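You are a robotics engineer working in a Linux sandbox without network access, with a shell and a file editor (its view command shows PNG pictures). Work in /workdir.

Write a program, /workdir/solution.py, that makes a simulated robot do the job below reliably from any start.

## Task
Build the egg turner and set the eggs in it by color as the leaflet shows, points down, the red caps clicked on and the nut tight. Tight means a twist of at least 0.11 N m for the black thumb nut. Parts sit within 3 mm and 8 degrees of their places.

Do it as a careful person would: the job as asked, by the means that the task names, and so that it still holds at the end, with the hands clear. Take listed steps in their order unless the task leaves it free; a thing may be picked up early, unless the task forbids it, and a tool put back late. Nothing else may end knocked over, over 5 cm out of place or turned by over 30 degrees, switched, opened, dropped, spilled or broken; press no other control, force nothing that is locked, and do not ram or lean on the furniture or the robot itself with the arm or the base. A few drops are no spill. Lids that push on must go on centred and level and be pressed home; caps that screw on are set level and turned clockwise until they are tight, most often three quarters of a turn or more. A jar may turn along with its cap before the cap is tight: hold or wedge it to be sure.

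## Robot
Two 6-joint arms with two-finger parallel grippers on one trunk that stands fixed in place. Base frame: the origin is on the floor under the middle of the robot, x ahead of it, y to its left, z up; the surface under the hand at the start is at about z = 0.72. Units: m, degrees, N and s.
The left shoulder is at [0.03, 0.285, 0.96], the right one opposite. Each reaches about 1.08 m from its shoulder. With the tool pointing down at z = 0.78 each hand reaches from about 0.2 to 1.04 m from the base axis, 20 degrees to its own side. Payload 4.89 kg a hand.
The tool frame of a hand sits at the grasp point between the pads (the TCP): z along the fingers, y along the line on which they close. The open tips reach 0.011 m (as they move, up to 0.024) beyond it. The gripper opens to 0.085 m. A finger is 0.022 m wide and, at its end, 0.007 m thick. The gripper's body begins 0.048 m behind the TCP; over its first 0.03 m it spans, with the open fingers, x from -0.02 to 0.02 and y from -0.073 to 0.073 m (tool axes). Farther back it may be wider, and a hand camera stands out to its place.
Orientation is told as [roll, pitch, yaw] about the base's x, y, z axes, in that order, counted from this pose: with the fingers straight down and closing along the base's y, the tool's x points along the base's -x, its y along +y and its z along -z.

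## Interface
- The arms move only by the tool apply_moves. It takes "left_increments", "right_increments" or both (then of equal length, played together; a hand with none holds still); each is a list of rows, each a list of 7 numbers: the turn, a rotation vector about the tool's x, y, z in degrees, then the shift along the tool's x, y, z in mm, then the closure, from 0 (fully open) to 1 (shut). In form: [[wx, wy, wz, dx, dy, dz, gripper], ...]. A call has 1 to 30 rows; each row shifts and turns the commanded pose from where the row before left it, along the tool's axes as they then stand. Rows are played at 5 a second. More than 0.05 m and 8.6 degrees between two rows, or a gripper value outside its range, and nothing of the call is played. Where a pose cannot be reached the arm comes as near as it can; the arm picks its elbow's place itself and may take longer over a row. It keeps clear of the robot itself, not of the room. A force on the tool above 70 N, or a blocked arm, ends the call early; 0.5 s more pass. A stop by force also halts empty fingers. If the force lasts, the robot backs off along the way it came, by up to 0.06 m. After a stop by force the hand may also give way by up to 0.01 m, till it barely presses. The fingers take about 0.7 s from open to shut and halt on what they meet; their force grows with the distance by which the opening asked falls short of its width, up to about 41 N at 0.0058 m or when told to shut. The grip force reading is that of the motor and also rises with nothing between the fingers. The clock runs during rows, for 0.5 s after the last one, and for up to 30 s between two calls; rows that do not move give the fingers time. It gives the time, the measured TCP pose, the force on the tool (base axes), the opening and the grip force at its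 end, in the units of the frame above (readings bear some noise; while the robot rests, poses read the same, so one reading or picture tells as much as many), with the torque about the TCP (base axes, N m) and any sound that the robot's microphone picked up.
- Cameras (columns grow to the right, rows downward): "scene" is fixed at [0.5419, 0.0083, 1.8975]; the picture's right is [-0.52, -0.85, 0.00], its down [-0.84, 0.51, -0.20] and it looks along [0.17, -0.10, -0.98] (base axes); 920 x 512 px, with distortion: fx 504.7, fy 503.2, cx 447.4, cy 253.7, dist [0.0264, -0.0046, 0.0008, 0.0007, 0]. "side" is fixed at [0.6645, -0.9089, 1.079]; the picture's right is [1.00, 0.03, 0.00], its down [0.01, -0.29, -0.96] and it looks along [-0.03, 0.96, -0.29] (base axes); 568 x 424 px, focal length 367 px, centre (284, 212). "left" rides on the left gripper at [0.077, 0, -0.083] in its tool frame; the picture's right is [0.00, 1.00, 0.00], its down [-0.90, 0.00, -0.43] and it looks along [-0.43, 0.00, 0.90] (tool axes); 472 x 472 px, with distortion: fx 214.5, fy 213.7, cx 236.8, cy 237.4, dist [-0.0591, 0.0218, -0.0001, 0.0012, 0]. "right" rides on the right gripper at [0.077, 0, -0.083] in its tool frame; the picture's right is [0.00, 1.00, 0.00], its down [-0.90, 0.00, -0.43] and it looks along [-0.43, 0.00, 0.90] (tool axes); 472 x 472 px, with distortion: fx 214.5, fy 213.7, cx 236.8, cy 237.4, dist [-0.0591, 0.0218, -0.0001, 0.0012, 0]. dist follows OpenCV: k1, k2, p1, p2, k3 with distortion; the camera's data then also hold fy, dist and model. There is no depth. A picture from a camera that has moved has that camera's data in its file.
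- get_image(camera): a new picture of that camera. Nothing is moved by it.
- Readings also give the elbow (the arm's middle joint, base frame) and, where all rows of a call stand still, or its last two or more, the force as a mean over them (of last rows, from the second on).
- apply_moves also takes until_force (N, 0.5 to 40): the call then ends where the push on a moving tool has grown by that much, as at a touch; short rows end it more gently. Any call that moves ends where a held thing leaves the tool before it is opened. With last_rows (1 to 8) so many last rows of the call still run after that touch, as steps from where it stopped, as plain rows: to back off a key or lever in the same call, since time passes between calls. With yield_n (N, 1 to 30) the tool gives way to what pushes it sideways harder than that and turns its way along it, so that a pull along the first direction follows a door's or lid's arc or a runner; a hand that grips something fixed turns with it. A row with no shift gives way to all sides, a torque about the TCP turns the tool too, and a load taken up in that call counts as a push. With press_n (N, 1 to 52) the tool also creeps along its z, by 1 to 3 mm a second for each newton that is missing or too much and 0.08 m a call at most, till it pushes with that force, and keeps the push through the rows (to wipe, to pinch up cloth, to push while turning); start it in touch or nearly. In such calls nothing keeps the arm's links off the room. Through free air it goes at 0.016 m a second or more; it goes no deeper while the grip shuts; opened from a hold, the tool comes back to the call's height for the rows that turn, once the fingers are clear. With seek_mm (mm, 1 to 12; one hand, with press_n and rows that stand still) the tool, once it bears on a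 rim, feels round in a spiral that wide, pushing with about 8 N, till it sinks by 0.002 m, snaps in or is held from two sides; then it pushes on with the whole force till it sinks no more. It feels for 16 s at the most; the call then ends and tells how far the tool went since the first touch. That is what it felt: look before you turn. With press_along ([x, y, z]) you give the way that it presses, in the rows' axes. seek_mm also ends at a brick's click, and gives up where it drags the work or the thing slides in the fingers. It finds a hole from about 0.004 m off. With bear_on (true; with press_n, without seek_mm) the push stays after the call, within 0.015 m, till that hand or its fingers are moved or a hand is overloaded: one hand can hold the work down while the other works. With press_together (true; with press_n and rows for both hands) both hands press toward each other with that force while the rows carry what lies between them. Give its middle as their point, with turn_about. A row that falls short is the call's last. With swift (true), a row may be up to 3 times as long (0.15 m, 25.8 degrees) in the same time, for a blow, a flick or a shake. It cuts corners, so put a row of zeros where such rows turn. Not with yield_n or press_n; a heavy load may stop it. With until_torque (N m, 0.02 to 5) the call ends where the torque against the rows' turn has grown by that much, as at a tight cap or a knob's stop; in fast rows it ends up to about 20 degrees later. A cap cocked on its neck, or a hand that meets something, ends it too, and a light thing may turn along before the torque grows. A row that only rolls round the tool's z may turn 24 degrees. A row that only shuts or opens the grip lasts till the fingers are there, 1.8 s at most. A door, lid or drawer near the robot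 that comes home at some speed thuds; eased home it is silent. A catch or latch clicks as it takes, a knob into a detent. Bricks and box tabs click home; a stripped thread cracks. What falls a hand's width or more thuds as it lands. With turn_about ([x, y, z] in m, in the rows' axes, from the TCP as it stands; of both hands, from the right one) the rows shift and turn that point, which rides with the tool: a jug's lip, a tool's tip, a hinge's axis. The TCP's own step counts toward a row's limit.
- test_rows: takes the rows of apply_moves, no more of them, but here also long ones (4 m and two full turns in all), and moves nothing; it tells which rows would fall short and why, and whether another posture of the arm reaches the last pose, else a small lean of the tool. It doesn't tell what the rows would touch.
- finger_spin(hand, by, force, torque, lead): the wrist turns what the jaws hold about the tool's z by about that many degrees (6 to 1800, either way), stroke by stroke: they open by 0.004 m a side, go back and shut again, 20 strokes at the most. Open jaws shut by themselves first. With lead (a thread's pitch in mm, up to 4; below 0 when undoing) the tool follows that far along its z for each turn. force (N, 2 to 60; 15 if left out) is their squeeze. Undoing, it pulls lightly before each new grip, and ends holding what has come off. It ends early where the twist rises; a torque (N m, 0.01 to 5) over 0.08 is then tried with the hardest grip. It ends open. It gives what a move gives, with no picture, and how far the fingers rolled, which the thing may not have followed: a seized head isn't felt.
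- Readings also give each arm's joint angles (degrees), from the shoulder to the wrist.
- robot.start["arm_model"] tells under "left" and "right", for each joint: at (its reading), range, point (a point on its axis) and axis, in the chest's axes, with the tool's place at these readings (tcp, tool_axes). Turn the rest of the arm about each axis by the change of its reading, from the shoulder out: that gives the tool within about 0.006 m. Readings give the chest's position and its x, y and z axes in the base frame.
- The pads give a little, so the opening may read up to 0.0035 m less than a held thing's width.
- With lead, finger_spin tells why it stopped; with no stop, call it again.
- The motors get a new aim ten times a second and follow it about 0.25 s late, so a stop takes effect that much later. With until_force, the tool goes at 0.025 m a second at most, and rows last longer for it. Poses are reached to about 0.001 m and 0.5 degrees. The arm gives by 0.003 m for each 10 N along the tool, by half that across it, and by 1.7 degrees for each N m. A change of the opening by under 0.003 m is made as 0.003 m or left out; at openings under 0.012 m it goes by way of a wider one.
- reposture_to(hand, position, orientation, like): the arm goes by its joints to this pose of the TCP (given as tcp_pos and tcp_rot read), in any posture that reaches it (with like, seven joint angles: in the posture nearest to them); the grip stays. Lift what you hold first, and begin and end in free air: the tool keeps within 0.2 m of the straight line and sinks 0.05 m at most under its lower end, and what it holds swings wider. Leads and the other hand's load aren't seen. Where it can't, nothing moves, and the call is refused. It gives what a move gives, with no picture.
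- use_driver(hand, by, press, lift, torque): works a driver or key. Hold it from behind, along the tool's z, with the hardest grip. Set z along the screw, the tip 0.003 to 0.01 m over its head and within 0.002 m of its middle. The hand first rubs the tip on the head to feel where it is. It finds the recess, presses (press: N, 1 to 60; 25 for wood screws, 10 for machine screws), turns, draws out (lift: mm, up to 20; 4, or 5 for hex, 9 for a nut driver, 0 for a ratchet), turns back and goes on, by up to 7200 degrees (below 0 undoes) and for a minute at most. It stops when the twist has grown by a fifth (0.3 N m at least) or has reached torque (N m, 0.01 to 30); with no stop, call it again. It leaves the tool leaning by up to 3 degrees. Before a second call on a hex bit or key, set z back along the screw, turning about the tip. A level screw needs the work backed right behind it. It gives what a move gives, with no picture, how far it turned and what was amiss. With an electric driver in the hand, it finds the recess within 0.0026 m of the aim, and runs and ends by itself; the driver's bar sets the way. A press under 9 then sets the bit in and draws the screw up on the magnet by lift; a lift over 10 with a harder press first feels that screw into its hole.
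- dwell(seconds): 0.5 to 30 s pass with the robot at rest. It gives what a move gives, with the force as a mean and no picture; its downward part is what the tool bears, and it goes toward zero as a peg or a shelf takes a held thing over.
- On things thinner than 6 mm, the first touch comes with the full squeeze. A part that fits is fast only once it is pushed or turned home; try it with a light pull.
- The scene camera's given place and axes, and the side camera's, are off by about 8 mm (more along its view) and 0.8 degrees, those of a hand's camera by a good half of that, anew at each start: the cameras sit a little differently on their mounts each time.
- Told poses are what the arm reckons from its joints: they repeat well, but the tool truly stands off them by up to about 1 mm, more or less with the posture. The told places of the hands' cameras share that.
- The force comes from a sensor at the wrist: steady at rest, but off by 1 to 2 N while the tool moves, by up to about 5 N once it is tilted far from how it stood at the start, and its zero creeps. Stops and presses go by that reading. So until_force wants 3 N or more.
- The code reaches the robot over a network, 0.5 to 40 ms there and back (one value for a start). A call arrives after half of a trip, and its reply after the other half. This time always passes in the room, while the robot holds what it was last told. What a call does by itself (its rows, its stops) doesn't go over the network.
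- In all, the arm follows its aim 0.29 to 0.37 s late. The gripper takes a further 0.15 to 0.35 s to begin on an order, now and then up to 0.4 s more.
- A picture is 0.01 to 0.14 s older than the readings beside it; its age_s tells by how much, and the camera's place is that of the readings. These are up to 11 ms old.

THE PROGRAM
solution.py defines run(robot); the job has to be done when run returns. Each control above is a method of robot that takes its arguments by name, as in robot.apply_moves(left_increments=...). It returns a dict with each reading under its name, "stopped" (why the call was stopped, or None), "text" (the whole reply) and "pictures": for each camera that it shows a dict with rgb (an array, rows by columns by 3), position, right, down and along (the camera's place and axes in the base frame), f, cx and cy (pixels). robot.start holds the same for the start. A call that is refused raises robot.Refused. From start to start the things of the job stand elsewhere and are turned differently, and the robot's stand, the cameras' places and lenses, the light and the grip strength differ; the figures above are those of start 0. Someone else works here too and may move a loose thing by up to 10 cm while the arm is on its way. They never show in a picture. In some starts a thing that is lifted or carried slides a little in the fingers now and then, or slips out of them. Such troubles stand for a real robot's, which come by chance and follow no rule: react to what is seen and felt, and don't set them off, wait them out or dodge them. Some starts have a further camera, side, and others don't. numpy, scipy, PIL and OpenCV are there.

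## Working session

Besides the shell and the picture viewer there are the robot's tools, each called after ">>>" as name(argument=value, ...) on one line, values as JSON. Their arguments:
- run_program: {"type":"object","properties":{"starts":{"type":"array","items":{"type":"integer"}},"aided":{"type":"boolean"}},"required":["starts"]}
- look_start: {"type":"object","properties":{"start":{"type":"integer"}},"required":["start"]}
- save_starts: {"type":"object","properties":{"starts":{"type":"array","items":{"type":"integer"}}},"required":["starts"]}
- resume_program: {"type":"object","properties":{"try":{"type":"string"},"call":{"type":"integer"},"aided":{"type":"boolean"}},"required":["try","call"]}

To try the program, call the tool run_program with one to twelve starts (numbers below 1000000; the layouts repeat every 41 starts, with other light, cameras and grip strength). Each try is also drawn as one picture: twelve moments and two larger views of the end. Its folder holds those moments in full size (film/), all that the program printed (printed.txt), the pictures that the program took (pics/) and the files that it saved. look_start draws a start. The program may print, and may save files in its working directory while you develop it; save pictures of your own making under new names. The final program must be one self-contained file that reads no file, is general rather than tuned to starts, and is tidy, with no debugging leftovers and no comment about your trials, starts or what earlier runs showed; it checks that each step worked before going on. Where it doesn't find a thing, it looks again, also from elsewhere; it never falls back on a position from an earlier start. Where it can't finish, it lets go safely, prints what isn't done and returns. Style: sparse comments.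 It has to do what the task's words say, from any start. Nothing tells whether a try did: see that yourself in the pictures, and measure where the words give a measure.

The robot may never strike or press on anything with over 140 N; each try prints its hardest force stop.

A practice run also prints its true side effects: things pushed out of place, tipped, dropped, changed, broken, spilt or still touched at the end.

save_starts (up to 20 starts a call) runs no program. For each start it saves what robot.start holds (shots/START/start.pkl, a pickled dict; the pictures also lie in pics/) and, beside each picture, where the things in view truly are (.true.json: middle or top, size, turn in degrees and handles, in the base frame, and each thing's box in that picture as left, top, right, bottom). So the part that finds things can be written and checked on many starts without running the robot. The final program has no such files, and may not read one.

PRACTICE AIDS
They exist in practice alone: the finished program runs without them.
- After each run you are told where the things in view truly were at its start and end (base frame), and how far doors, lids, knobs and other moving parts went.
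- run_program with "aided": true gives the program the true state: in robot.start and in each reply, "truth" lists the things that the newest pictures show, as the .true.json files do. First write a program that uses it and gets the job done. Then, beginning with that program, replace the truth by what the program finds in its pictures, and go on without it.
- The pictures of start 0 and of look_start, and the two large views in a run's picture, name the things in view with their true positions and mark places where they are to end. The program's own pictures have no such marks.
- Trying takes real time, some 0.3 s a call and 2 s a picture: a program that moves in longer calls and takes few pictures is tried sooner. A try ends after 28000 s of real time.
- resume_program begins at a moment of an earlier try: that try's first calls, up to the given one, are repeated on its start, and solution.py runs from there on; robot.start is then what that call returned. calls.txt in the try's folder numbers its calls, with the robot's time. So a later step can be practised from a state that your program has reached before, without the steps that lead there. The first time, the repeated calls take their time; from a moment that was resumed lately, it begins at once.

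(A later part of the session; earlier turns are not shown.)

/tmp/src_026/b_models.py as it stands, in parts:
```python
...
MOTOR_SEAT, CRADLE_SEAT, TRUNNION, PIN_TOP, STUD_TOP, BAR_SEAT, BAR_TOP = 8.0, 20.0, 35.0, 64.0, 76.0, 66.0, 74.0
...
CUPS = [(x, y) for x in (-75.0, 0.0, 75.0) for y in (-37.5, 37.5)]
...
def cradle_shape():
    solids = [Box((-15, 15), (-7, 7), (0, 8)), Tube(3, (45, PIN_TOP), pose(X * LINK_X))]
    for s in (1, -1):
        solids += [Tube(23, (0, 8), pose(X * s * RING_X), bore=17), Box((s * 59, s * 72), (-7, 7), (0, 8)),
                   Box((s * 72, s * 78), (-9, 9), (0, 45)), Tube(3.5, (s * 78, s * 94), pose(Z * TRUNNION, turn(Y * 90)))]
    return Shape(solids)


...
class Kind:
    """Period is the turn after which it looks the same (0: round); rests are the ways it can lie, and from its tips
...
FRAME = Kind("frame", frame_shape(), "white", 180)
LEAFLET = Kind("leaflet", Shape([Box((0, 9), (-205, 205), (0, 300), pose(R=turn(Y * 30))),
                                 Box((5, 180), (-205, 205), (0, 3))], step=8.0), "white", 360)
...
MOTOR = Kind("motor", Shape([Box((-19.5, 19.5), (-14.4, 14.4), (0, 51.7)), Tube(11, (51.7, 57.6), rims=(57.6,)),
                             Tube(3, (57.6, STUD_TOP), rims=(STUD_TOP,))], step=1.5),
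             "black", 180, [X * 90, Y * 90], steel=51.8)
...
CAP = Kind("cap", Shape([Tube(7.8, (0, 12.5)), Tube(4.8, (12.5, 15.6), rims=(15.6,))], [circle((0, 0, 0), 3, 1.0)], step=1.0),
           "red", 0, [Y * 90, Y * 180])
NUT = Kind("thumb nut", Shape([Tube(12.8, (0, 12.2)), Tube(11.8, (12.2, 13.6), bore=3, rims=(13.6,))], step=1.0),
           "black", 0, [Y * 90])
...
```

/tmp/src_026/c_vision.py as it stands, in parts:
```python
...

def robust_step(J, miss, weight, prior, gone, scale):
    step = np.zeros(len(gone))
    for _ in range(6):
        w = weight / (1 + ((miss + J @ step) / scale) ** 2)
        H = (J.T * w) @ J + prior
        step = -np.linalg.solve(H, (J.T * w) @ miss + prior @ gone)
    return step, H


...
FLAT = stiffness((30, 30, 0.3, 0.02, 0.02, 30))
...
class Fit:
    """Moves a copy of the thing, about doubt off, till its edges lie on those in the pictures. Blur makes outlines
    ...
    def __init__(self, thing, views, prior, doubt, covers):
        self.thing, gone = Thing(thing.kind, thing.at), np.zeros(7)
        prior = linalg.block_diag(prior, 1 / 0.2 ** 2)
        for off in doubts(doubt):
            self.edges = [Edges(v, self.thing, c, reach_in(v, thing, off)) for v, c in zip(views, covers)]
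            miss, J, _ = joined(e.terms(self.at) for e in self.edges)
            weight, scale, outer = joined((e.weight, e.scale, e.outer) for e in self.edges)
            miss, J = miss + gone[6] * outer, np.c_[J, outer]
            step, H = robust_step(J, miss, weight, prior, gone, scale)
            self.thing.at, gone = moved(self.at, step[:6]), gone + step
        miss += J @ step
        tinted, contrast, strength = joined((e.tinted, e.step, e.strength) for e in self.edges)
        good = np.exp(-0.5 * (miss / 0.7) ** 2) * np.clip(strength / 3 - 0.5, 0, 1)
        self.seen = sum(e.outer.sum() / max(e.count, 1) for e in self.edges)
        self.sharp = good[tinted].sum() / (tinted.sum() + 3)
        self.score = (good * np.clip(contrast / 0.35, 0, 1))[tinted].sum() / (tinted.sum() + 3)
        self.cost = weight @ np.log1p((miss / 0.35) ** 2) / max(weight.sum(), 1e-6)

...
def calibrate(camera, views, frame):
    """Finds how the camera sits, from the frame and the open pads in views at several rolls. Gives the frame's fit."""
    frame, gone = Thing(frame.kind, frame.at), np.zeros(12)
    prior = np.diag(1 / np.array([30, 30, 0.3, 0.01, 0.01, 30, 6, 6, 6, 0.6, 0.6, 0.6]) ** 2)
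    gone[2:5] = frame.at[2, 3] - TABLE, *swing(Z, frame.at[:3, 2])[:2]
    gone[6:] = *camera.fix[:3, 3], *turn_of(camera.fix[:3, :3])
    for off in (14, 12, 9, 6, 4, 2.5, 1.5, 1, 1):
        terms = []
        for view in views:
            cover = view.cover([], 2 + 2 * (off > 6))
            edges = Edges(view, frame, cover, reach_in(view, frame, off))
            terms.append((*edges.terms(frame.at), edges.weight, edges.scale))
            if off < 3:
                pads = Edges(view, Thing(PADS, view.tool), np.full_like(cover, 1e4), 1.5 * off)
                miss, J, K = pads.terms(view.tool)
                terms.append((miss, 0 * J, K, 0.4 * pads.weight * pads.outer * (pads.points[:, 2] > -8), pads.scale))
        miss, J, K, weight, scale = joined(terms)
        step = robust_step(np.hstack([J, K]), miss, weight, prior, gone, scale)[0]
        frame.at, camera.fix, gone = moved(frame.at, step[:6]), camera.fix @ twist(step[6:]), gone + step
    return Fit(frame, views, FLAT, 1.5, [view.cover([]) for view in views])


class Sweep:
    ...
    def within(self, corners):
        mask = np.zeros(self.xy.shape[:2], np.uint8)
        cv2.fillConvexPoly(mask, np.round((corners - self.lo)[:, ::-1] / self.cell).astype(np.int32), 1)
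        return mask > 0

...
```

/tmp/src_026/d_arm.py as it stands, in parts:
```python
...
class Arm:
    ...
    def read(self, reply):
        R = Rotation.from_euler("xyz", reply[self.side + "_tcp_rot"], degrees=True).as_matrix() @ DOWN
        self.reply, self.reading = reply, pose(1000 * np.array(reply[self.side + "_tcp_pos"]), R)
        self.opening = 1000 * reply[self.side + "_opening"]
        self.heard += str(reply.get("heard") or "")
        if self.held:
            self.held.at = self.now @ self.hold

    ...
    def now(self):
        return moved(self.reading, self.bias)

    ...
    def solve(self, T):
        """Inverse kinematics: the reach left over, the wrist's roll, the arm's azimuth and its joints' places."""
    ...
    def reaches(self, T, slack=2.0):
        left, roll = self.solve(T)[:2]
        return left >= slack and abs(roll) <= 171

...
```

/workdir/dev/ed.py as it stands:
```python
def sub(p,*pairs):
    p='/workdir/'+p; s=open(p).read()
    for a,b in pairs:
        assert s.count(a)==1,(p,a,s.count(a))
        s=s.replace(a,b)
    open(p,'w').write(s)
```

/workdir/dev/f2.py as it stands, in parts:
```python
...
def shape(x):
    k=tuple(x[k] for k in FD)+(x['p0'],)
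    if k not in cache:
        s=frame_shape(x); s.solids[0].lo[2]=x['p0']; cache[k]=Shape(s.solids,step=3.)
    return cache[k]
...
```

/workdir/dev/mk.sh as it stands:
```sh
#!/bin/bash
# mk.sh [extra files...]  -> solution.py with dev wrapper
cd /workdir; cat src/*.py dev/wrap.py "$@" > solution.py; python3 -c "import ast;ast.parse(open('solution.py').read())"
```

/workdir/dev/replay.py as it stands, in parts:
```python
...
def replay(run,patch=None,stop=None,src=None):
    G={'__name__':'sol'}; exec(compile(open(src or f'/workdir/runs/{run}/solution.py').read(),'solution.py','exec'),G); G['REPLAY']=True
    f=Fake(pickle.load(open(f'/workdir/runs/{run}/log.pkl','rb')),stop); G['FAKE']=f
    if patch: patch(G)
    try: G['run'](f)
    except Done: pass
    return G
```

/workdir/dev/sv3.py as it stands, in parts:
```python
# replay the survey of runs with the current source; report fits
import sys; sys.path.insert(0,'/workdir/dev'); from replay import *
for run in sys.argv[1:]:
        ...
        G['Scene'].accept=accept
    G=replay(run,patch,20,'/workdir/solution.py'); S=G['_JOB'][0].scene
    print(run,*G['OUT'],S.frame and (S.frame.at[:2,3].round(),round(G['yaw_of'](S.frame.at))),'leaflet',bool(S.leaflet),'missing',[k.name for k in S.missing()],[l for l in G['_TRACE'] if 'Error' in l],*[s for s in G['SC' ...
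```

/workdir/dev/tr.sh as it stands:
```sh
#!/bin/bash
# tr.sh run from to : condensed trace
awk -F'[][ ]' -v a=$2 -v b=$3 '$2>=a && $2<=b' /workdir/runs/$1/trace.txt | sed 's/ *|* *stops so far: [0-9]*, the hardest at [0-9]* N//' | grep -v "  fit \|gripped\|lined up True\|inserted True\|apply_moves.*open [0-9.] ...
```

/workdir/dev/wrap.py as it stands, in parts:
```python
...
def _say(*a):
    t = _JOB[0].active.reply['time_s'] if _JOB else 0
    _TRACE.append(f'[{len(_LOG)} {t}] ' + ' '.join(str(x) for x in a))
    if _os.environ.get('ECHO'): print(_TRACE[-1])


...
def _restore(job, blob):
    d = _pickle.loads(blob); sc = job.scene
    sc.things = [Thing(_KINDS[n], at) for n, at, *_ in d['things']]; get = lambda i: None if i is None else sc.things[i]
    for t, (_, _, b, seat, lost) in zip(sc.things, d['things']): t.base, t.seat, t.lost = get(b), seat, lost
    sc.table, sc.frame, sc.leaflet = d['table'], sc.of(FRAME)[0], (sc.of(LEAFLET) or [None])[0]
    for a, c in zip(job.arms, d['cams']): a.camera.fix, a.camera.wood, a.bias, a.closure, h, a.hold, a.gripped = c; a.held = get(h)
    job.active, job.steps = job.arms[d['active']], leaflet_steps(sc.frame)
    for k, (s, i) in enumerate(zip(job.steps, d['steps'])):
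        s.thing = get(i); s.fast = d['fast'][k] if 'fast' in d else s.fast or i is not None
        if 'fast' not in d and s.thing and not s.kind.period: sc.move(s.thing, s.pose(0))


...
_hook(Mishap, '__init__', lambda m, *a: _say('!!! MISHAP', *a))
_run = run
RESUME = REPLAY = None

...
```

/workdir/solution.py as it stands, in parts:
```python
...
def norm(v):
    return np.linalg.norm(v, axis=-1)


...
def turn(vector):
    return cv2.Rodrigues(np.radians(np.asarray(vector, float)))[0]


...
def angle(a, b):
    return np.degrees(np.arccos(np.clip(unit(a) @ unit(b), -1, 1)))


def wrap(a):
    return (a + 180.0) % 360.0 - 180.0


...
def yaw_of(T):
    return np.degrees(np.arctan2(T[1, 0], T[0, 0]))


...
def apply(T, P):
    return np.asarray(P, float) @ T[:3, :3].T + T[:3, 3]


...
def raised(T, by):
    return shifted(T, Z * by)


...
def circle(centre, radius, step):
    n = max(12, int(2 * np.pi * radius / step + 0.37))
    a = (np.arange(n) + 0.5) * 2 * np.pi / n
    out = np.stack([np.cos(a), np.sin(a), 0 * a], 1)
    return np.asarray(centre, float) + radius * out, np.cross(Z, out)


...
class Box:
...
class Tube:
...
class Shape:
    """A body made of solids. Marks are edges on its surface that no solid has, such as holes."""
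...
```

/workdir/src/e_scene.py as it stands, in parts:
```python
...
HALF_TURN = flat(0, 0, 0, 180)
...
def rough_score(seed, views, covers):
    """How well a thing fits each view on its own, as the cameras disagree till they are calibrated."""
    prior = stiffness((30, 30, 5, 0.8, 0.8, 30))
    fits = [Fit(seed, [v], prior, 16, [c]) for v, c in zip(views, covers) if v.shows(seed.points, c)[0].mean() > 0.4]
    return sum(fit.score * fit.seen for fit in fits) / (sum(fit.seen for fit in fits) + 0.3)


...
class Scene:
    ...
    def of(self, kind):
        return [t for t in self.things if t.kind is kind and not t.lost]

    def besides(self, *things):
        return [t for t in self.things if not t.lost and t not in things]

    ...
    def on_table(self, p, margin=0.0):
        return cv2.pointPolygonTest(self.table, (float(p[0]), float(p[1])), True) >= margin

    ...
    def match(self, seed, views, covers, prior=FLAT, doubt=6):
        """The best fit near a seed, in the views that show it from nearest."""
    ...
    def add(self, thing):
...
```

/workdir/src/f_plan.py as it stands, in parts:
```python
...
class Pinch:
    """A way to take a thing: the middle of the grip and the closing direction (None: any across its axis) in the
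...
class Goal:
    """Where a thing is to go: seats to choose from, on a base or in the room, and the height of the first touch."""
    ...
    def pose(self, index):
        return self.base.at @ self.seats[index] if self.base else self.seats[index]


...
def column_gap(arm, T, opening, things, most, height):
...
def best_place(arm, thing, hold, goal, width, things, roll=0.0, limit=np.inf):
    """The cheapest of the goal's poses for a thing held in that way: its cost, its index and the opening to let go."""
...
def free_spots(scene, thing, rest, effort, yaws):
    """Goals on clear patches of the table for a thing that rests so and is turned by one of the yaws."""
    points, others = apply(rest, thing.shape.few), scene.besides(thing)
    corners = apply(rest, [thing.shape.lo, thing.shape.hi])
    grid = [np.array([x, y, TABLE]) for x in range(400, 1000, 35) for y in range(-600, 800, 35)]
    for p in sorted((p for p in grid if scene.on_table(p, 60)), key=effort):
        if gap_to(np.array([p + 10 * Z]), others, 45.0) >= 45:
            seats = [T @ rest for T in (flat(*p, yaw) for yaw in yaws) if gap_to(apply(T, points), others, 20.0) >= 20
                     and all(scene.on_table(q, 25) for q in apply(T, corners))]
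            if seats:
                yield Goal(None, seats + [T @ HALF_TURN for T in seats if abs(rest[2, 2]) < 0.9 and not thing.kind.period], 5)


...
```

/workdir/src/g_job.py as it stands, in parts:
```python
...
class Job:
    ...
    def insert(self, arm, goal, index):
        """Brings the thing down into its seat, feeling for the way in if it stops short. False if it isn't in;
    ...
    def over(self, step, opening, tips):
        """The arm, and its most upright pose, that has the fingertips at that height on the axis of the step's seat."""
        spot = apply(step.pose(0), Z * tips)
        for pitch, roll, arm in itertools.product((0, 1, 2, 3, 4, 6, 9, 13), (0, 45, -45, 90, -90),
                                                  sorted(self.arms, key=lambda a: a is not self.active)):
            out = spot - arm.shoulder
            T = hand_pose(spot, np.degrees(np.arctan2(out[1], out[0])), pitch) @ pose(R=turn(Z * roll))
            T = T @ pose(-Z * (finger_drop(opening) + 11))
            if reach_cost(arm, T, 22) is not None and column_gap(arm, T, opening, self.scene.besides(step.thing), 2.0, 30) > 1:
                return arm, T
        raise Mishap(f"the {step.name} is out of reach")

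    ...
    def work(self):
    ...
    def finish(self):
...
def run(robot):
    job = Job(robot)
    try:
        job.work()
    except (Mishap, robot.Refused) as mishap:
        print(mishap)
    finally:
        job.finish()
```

>>> resume_program(try="026_start1037", call=272, aided=true)

```text
start 1037: the program ran to its end; ended at 877 s after 92 calls; force stops 0; side effects: none; picture: runs/028_start1037/film.png
truly, at the start (base frame, m): yellow egg cradle middle [0.783, 0.31, 0.752], turned -84.0 degrees; yellow egg cradle middle [0.598, 0.395, 0.752], turned -93.0 degrees; yellow egg cradle middle [0.586, 0.486, 0.752], turned -96.0 degrees; turner motor middle [0.495, -0.352, 0.758], turned 165.0 degrees; blue link bar middle [0.626, 0.601, 0.731], turned -7.0 degrees; brown setting egg middle [0.703, -0.195, 0.758], turned -90.0 degrees; brown setting egg middle [0.677, -0.35, 0.748], turned -90.0 degrees; blue setting egg middle [0.628, -0.12, 0.758], turned -90.0 degrees; blue setting egg middle [0.776, -0.29, 0.748], turned -107.0 degrees; white setting egg middle [0.703, -0.12, 0.758], turned -90.0 degrees; white setting egg middle [0.51, -0.108, 0.748], turned 76.0 degrees; red pin cap middle [0.834, -0.024, 0.728], turned -13.0 degrees; red pin cap middle [0.806, -0.109, 0.728], turned -31.0 degrees; red pin cap middle [0.795, -0.172, 0.728], turned -77.0 degrees; black thumb nut middle [0.841, -0.336, 0.727], turned 138.0 degrees; egg turner frame middle [0.69, 0.1, 0.751], turned -90.0 degrees
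truly, at the end (base frame, m): yellow egg cradle middle [0.691, 0.065, 0.772], turned -90.0 degrees; yellow egg cradle middle [0.69, 0.135, 0.772], turned -90.0 degrees; yellow egg cradle middle [0.69, 0.205, 0.772], turned -90.0 degrees; turner motor middle [0.766, -0.006, 0.766], turned -90.0 degrees; blue link bar middle [0.765, 0.099, 0.797], turned -89.0 degrees; brown setting egg middle [0.726, 0.205, 0.763], turned -75.0 degrees; brown setting egg middle [0.653, 0.205, 0.763], turned -45.0 degrees; blue setting egg middle [0.727, 0.135, 0.763], turned -60.0 degrees; blue setting egg middle [0.653, 0.135, 0.763], turned -77.0 degrees; white setting egg middle [0.728, 0.065, 0.763], turned -75.0 degrees; white setting egg middle [0.654, 0.065, 0.763], turned 169.0 degrees; red pin cap middle [0.766, 0.065, 0.802], turned 15.0 degrees; red pin cap middle [0.765, 0.135, 0.802], turned -16.0 degrees; red pin cap middle [0.765, 0.205, 0.802], turned -65.0 degrees; black thumb nut middle [0.766, -0.006, 0.801], turned 150.0 degrees; long white divider middle [0.72, -0.759, 0.75], turned 0.0 degrees
front white egg: the white egg wasn't where it had been
the egg turner is built and loaded
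```

```bash
cd /workdir; dev/tr.sh 028_start1037 0 100 | grep -v "True "; ls runs | tail -3
```

```text
[0 707.1] === ATTEMPT front white egg
[2 708.5]  search [ 510.47 -107.89  747.95] ['white egg']
[8 718.3]   add white egg [ 516.36 -177.51  747.06] lean 179 yaw 3
[8 718.3] !!! MISHAP the white egg wasn't where it had been
[8 718.3] === ATTEMPT front white egg
[8 718.3] == REARRANGE white egg [ 516.36 -177.51  747.06] lean 179
[18 751.4]  pick right cost 20.1 at [ 518.71 -187.42  753.11] lean 60 roll -45 thing lean 180
[30 775.4]  lowered to 1.6 white egg [ -57.17 -224.35   41.68] lean [30.17 51.75]
[33 777.9]  put white egg [ -56.94 -223.84   40.32] lean [29.87 51.49]
[33 777.9] === ATTEMPT front white egg
[33 777.9] == REARRANGE white egg [ 633.65 -123.05  760.45] lean 59
[43 796.9]  pick right cost 10.7 at [ 637.53 -125.57  771.94] lean 30 roll -34 thing lean 63
[52 812.8]  lowered to 0.3 white egg [ -62.16 -220.89   37.52] lean [-0.17 -0.12]
[55 815.2]  put white egg [ -61.91 -221.04   37.22] lean [-0.05 -0.16]
[55 815.2] === ATTEMPT front white egg
[57 817.5]  pick right cost 0.5 at [ 627.92 -119.82  770.69] lean 1 roll -31 thing lean 2
[66 835.5]  lowered to -0.5 white egg [-36.95 -35.2   42.07] lean [ 0.03 -0.15]
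[69 838.4]  put white egg [-36.32 -35.09  42.58] lean [ 0.   -0.28]
[69 838.4] === REVIEW
[92 877.1] END cpu 38
026_start193
027_start1037
028_start1037
```

```bash
cd /workdir; cat src/*.py > /tmp/final.py; awk 'length>120{print FILENAME":"FNR": "length": "$0}' src/*.py; python3 - <<'E'
import ast,collections,re
src=open('/tmp/final.py').read(); t=ast.parse(src)
defs=set(); 
for n in ast.walk(t):
    if isinstance(n,(ast.FunctionDef,ast.ClassDef)): defs.add(n.name)
    if isinstance(n,ast.Name) and isinstance(n.ctx,ast.Store): defs.add(n.id)
    if isinstance(n,ast.Attribute) and isinstance(n.ctx,ast.Store): defs.add(n.attr)
    if isinstance(n,ast.arg): defs.add(n.arg)
    if isinstance(n,ast.alias): defs.add(n.asname or n.name)
loads=collections.Counter()
for n in ast.walk(t):
    if isinstance(n,ast.Name) and isinstance(n.ctx,ast.Load): loads[n.id]+=1
    if isinstance(n,ast.Attribute) and isinstance(n.ctx,ast.Load): loads[n.attr]+=1
print('never loaded:',sorted(d for d in defs if not loads[d] and not d.startswith('_')))
for f in ast.walk(t):
    if isinstance(f,ast.FunctionDef):
        st={n.id for n in ast.walk(f) if isinstance(n,ast.Name) and isinstance(n.ctx,ast.Store)}|{a.arg for a in f.args.args}
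        ld={n.id for n in ast.walk(f) if isinstance(n,ast.Name) and isinstance(n.ctx,ast.Load)}
        u=[x for x in st-ld if x not in('_','self')]
        if u: print(f.name,u)
print([l for l in src.split('\n') if '#' in l and '-----' not in l])
E
grep -n "leaflet\b" src/*.py
```

```text
src/b_models.py:29: 122:                    Box((s * 72, s * 78), (-9, 9), (0, 45)), Tube(3.5, (s * 78, s * 94), pose(Z * TRUNNION, turn(Y * 90)))]
src/b_models.py:80: 122:                                 + [Tube(24, (8, 24), pose((x, y, 0)), bore=18) for x, y in CUPS], step=3.0), "board", 180)
src/b_models.py:81: 123: CRADLE = Kind("cradle", cradle_shape(), "yellow", 180, [X * 110.7, X * -110.7], [X * 43, X * -43, X * 137, X * -137], 45.1)
src/b_models.py:87: 126: CAP = Kind("cap", Shape([Tube(7.8, (0, 12.5)), Tube(4.8, (12.5, 15.6), rims=(15.6,))], [circle((0, 0, 0), 3, 1.0)], step=1.0),
src/c_vision.py:169: 121:         self.weight = np.clip(self.strength / 8 - 0.2, 0, 1) * np.where(self.tinted, np.clip(2 * self.step, 0.3, 1), 0.5)
src/c_vision.py:305: 121:             for yaw in np.arange(*((0, period or 1) if span is None else span), np.clip(600 / kind.shape.radius, 4, 30)):
src/d_arm.py:20: 121:     """Joints stick a little short of their aim, so moves are counted from between the pose asked and the one reached."""
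src/e_scene.py:157: 123:         score, seed = max(((rough_score(t, views, sweep.covers), t) for t in seeds), key=lambda p: p[0], default=(0, None))
src/f_plan.py:68: 124:               MOTOR: [Pinch((0, 0, z), way, width, 7, 2, cost=6) for z in (12, 26, 44) for way, width in ((Y, 30), (X, 40))]
src/f_plan.py:70: 122:               CAP: [Pinch((0, 0, 8), None, 16, bite, 2.5, cost=8, aside=x) for x, bite in ((7.5, 3), (-7.5, 3), (0, -2))],
src/f_plan.py:71: 122:               NUT: [Pinch((0, 0, 7), None, 26, bite, 2.2, cost=8, aside=x) for x, bite in ((7.5, 3), (-7.5, 3), (0, -1))],
src/f_plan.py:178: 122:                 cost += reach + arms[arm] + abs(roll - arm.solve(arm.now)[1]) / 70 + norm(T[:3, 3] - arm.now[:3, 3]) / 400
src/f_plan.py:179: 121:                 cost += 5 * sum(within(T, blocked, 14, degrees) for blocked in scene.blocked for degrees in (15, np.inf))
src/f_plan.py:238: 126:                 yield Goal(None, seats + [T @ HALF_TURN for T in seats if abs(rest[2, 2]) < 0.9 and not thing.kind.period], 5)
src/f_plan.py:299: 121:         if not scene.on_table(p, min(70.0, far.min() - 30)) or not arm.reaches(raised(T, 20), min(-2.0, far.min() - 30)):
src/g_job.py:327: 122:             _, index, opening = best_place(arm, thing, arm.hold, goal, width, scene.besides(thing), arm.solve(arm.now)[1])
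src/g_job.py:374: 123:             lean, yaws = angle(rest[:3, 2], Z), yaw_of(target) + turns[:13 if kind is CRADLE and thing.lean < 20 else None]
src/g_job.py:426: 127:             if reach_cost(arm, T, 22) is not None and column_gap(arm, T, opening, self.scene.besides(step.thing), 2.0, 30) > 1:
src/g_job.py:478: 124:         column = np.vstack([raised(step.pose(0), h)[:3, 3] + step.kind.shape.few @ step.pose(0)[:3, :3].T for h in (0, 15)])
never loaded: ['run']
route ['out']
outline ['step', 'eye']
__init__ ['H']
["# Against the table's wood: log red/green, log blue/green, their spread, and the range of log brightness.", '# Per kind: how many there are, the heights at which it is looked for, and the least score of a true match.', '# Good enough to get a thing out of an awkward place, but not to fit it.']
src/a_geometry.py:1:"""Builds the egg turner as its leaflet shows and sets the eggs in it. Lengths are in mm, angles in degrees."""
src/b_models.py:77:LEAFLET = Kind("leaflet", Shape([Box((0, 9), (-205, 205), (0, 300), pose(R=turn(Y * 30))),
src/e_scene.py:130:        self.table = self.frame = self.leaflet = None
src/e_scene.py:189:        """Finds the table top under the frame, and the leaflet that stands on it. False if no such top shows."""
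src/e_scene.py:200:            self.leaflet = best.thing
src/e_scene.py:201:            self.things.append(self.leaflet)
```

```bash
cd /workdir; cat > /tmp/e.py <<'E'
import sys; sys.path.insert(0,'dev')
from ed import sub
sub('src/b_models.py',
('''                   Box((s * 72, s * 78), (-9, 9), (0, 45)), Tube(3.5, (s * 78, s * 94), pose(Z * TRUNNION, turn(Y * 90)))]
''','''                   Box((s * 72, s * 78), (-9, 9), (0, 45)),
                   Tube(3.5, (s * 78, s * 94), pose(Z * TRUNNION, turn(Y * 90)))]
'''),
('''                                + [Tube(24, (8, 24), pose((x, y, 0)), bore=18) for x, y in CUPS], step=3.0), "board", 180)
CRADLE = Kind("cradle", cradle_shape(), "yellow", 180, [X * 110.7, X * -110.7], [X * 43, X * -43, X * 137, X * -137], 45.1)
''','''                                + [Tube(24, (8, 24), pose((x, y, 0)), bore=18) for x, y in CUPS], step=3.0),
             "board", 180)
CRADLE = Kind("cradle", cradle_shape(), "yellow", 180, [X * 110.7, X * -110.7],
              tips=[X * 43, X * -43, X * 137, X * -137], steel=45.1)
'''),
('''CAP = Kind("cap", Shape([Tube(7.8, (0, 12.5)), Tube(4.8, (12.5, 15.6), rims=(15.6,))], [circle((0, 0, 0), 3, 1.0)], step=1.0),
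           "red", 0, [Y * 90, Y * 180])
''','''CAP = Kind("cap", Shape([Tube(7.8, (0, 12.5)), Tube(4.8, (12.5, 15.6), rims=(15.6,))],
                        [circle((0, 0, 0), 3, 1.0)], step=1.0), "red", 0, [Y * 90, Y * 180])
'''))
sub('src/c_vision.py',
('''        self.weight = np.clip(self.strength / 8 - 0.2, 0, 1) * np.where(self.tinted, np.clip(2 * self.step, 0.3, 1), 0.5)
''','''        self.weight = np.clip(self.strength / 8 - 0.2, 0, 1)
        self.weight = self.weight * np.where(self.tinted, np.clip(2 * self.step, 0.3, 1), 0.5)
'''),
('''            for yaw in np.arange(*((0, period or 1) if span is None else span), np.clip(600 / kind.shape.radius, 4, 30)):
''','''            for yaw in np.arange(*(span or (0, period or 1)), np.clip(600 / kind.shape.radius, 4, 30)):
'''),
('''    return step, H
''','''    return step
'''),
('''step, H = robust_step(J, miss, weight, prior, gone, scale)''','''step = robust_step(J, miss, weight, prior, gone, scale)'''),
('''prior, gone, scale)[0]''','''prior, gone, scale)'''))
sub('src/d_arm.py',
('''    """Joints stick a little short of their aim, so moves are counted from between the pose asked and the one reached."""''',
'''    """Joints stick a little short of their aim, so moves start between the pose asked and the one reached."""'''))
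sub('src/e_scene.py',
('''        score, seed = max(((rough_score(t, views, sweep.covers), t) for t in seeds), key=lambda p: p[0], default=(0, None))
        self.things = [Fit(seed, views, FLAT, 16, sweep.covers).thing] if score > 0.55 else []
        self.frame = next(iter(self.things), None)
''','''        scores = {seed: rough_score(seed, views, sweep.covers) for seed in seeds}
        self.frame, self.things = None, []
        if max(scores.values(), default=0) > 0.55:
            self.frame = Fit(max(scores, key=scores.get), views, FLAT, 16, sweep.covers).thing
            self.things.append(self.frame)
'''),
('''self.table = self.frame = self.leaflet = None''','''self.table = self.frame = None'''),
('''            self.leaflet = best.thing
            self.things.append(self.leaflet)
''','''            self.things.append(best.thing)
'''))
sub('src/f_plan.py',
('''              MOTOR: [Pinch((0, 0, z), way, width, 7, 2, cost=6) for z in (12, 26, 44) for way, width in ((Y, 30), (X, 40))]
              + [Pinch((0, 0, 70), None, 6, 5, 59, cost=12)],
              CAP: [Pinch((0, 0, 8), None, 16, bite, 2.5, cost=8, aside=x) for x, bite in ((7.5, 3), (-7.5, 3), (0, -2))],
              NUT: [Pinch((0, 0, 7), None, 26, bite, 2.2, cost=8, aside=x) for x, bite in ((7.5, 3), (-7.5, 3), (0, -1))],
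''','''              MOTOR: [Pinch((0, 0, z), way, width, 7, 2, cost=6)
                      for z in (12, 26, 44) for way, width in ((Y, 30), (X, 40))]
              + [Pinch((0, 0, 70), None, 6, 5, 59, cost=12)],
              CAP: [Pinch((0, 0, 8), None, 16, bite, 2.5, cost=8, aside=x)
                    for x, bite in ((7.5, 3), (-7.5, 3), (0, -2))],
              NUT: [Pinch((0, 0, 7), None, 26, bite, 2.2, cost=8, aside=x)
                    for x, bite in ((7.5, 3), (-7.5, 3), (0, -1))],
'''),
('''                cost += reach + arms[arm] + abs(roll - arm.solve(arm.now)[1]) / 70 + norm(T[:3, 3] - arm.now[:3, 3]) / 400
                cost += 5 * sum(within(T, blocked, 14, degrees) for blocked in scene.blocked for degrees in (15, np.inf))
''','''                way = abs(roll - arm.solve(arm.now)[1]) / 70 + norm(T[:3, 3] - arm.now[:3, 3]) / 400
                failed = sum(within(T, blocked, 14, degrees) for blocked in scene.blocked for degrees in (15, np.inf))
                cost += reach + arms[arm] + way + 5 * failed
'''),
('''            if seats:
                yield Goal(None, seats + [T @ HALF_TURN for T in seats if abs(rest[2, 2]) < 0.9 and not thing.kind.period], 5)
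''','''            if abs(rest[2, 2]) < 0.9 and not thing.kind.period:
                seats += [T @ HALF_TURN for T in seats]
            if seats:
                yield Goal(None, seats, 5)
'''),
('''        if not scene.on_table(p, min(70.0, far.min() - 30)) or not arm.reaches(raised(T, 20), min(-2.0, far.min() - 30)):
''','''        margin = far.min() - 30
        if not scene.on_table(p, min(70.0, margin)) or not arm.reaches(raised(T, 20), min(-2.0, margin)):
'''))
sub('src/g_job.py',
('''            _, index, opening = best_place(arm, thing, arm.hold, goal, width, scene.besides(thing), arm.solve(arm.now)[1])
''','''            roll = arm.solve(arm.now)[1]
            _, index, opening = best_place(arm, thing, arm.hold, goal, width, scene.besides(thing), roll)
'''),
('''            lean, yaws = angle(rest[:3, 2], Z), yaw_of(target) + turns[:13 if kind is CRADLE and thing.lean < 20 else None]
''','''            lean = angle(rest[:3, 2], Z)
            yaws = yaw_of(target) + turns[:13 if kind is CRADLE and thing.lean < 20 else None]
'''),
('''        spot = apply(step.pose(0), Z * tips)
''','''        spot, others = apply(step.pose(0), Z * tips), self.scene.besides(step.thing)
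'''),
('''column_gap(arm, T, opening, self.scene.besides(step.thing), 2.0, 30) > 1:''','''column_gap(arm, T, opening, others, 2.0, 30) > 1:'''),
('''        column = np.vstack([raised(step.pose(0), h)[:3, 3] + step.kind.shape.few @ step.pose(0)[:3, :3].T for h in (0, 15)])
''','''        column = np.vstack([apply(raised(step.pose(0), h), step.kind.shape.few) for h in (0, 15)])
'''))
sub('dev/wrap.py',('''    sc.table, sc.frame, sc.leaflet = d['table'], sc.of(FRAME)[0], (sc.of(LEAFLET) or [None])[0]''','''    sc.table, sc.frame = d['table'], sc.of(FRAME)[0]'''))
E
python3 /tmp/e.py; awk 'length>120{print FILENAME":"FNR": "length}' src/*.py; grep -n "leaflet\b" dev/p1.py dev/sv3.py dev/lib.py; dev/mk.sh; cat > /tmp/x.py <<'E'
import sys; sys.path.insert(0,'/workdir/dev'); from replay import *
G=replay(sys.argv[1],src='/workdir/solution.py'); print(sys.argv[1],G['FAKE'].k,len(G['FAKE'].log['calls']))
E
(timeout 560 python3 /tmp/x.py 026_start1077 > /tmp/o1.txt 2>&1 &); timeout 560 python3 /tmp/x.py 026_start1031; sleep 20; cat /tmp/o1.txt
```

```text
dev/p1.py:17:        b=max(fits,key=lambda f:f.score*min(f.seen,.6)); print('   frame score %.2f'%b.score); S.frame=b.thing; S.things=[S.frame]; S.find_table(V); pickle.dump((S.frame.at,S.leaflet and S.leaflet.at,S.table),open(f,'wb'))
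dev/p1.py:19:    S.frame=Thing(FRAME,flat(*F[:2,3],TABLE,yaw_of(F))); S.leaflet=Thing(LEAFLET,Lf if Lf is not None else flat(F[0,3]+230,F[1,3],TABLE,0))
dev/p1.py:20:    S.things=[S.frame,S.leaflet]+[t for t in T if t.kind is not FRAME]; S.table=tab
dev/p1.py:21:    if n==36: S.frame.at=flat(790,100); S.leaflet.at=flat(1010,60)
dev/p1.py:26:        b=Sweep(V,[S.frame,S.leaflet],(400,-600),(1100,500)).search(BOARD,BOARD.rests,(6,20),1)[0][0]
dev/sv3.py:14:    print(run,*G['OUT'],S.frame and (S.frame.at[:2,3].round(),round(G['yaw_of'](S.frame.at))),'leaflet',bool(S.leaflet),'missing',[k.name for k in S.missing()],[l for l in G['_TRACE'] if 'Error' in l],*[s for s in G['SC'] if float(s[3:])<0.1],flush=True)
the egg turner is built and loaded
026_start1031 331 331
link bar: the fingers missed the link bar
diverged at 235 get_image apply_moves
not done: front brown egg, back blue egg, front blue egg, back white egg, front white egg
026_start1077 239 307
```

```bash
cd /workdir; cat > /tmp/e.py <<'E'
import sys; sys.path.insert(0,'dev')
from ed import sub
sub('src/g_job.py',
('''    try:
        job.work()
    except (Mishap, robot.Refused) as mishap:
        print(mishap)
    finally:
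        job.finish()
''','''    try:
        job.work()
    except Exception as error:
        print(f"stopped: {error!r}")
    job.finish()
'''))
sub('dev/wrap.py',('''_run = run
''','''_work = Job.work
def _traced(job):
    try: _work(job)
    except Exception: _say(_tb.format_exc()); raise
Job.work = _traced
_run = run
'''))
E
python3 /tmp/e.py; dev/mk.sh; ls runs | python3 -c "
import sys,re,collections
c=collections.defaultdict(list)
for l in sys.stdin:
    m=re.match(r'(\d+)_start(\d+)',l)
    if m and int(m[1]) in (12,17,18,20,26): c[int(m[2])%41].append((int(m[1]),int(m[2])))
for k in range(41): print(k,c[k],end='; ')
"; python3 -c "
for s in (1002,1009,1012,1013,1067,1011,1075,1061,1078): print(s,s%41)"
```

```text
0 [(26, 1025)]; 1 [(20, 165)]; 2 [(17, 43), (18, 125)]; 3 [(17, 85), (20, 167)]; 4 [(12, 45), (20, 168)]; 5 []; 6 [(12, 47), (20, 170), (26, 1031)]; 7 [(17, 89), (20, 171)]; 8 [(26, 1074)]; 9 []; 10 [(17, 92), (20, 174)]; 11 [(26, 1077)]; 12 [(26, 1037)]; 13 [(20, 177)]; 14 [(12, 55)]; 15 []; 16 [(18, 139), (20, 180)]; 17 [(12, 58), (18, 140)]; 18 []; 19 [(20, 183), (26, 1044)]; 20 [(18, 143), (26, 1045)]; 21 []; 22 [(18, 145)]; 23 []; 24 []; 25 [(18, 148)]; 26 [(12, 67)]; 27 [(18, 150)]; 28 []; 29 [(17, 111), (20, 193), (26, 193)]; 30 [(17, 112), (18, 153), (26, 1014)]; 31 [(20, 195)]; 32 [(17, 114), (18, 155), (26, 1016)]; 33 []; 34 [(18, 157)]; 35 [(26, 1019)]; 36 [(12, 77), (17, 118), (18, 159)]; 37 [(20, 201)]; 38 []; 39 [(18, 162), (26, 1064)]; 40 []; 1002 18
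1009 25
1012 28
1013 29
1067 1
1011 27
1075 9
1061 36
1078 12
```

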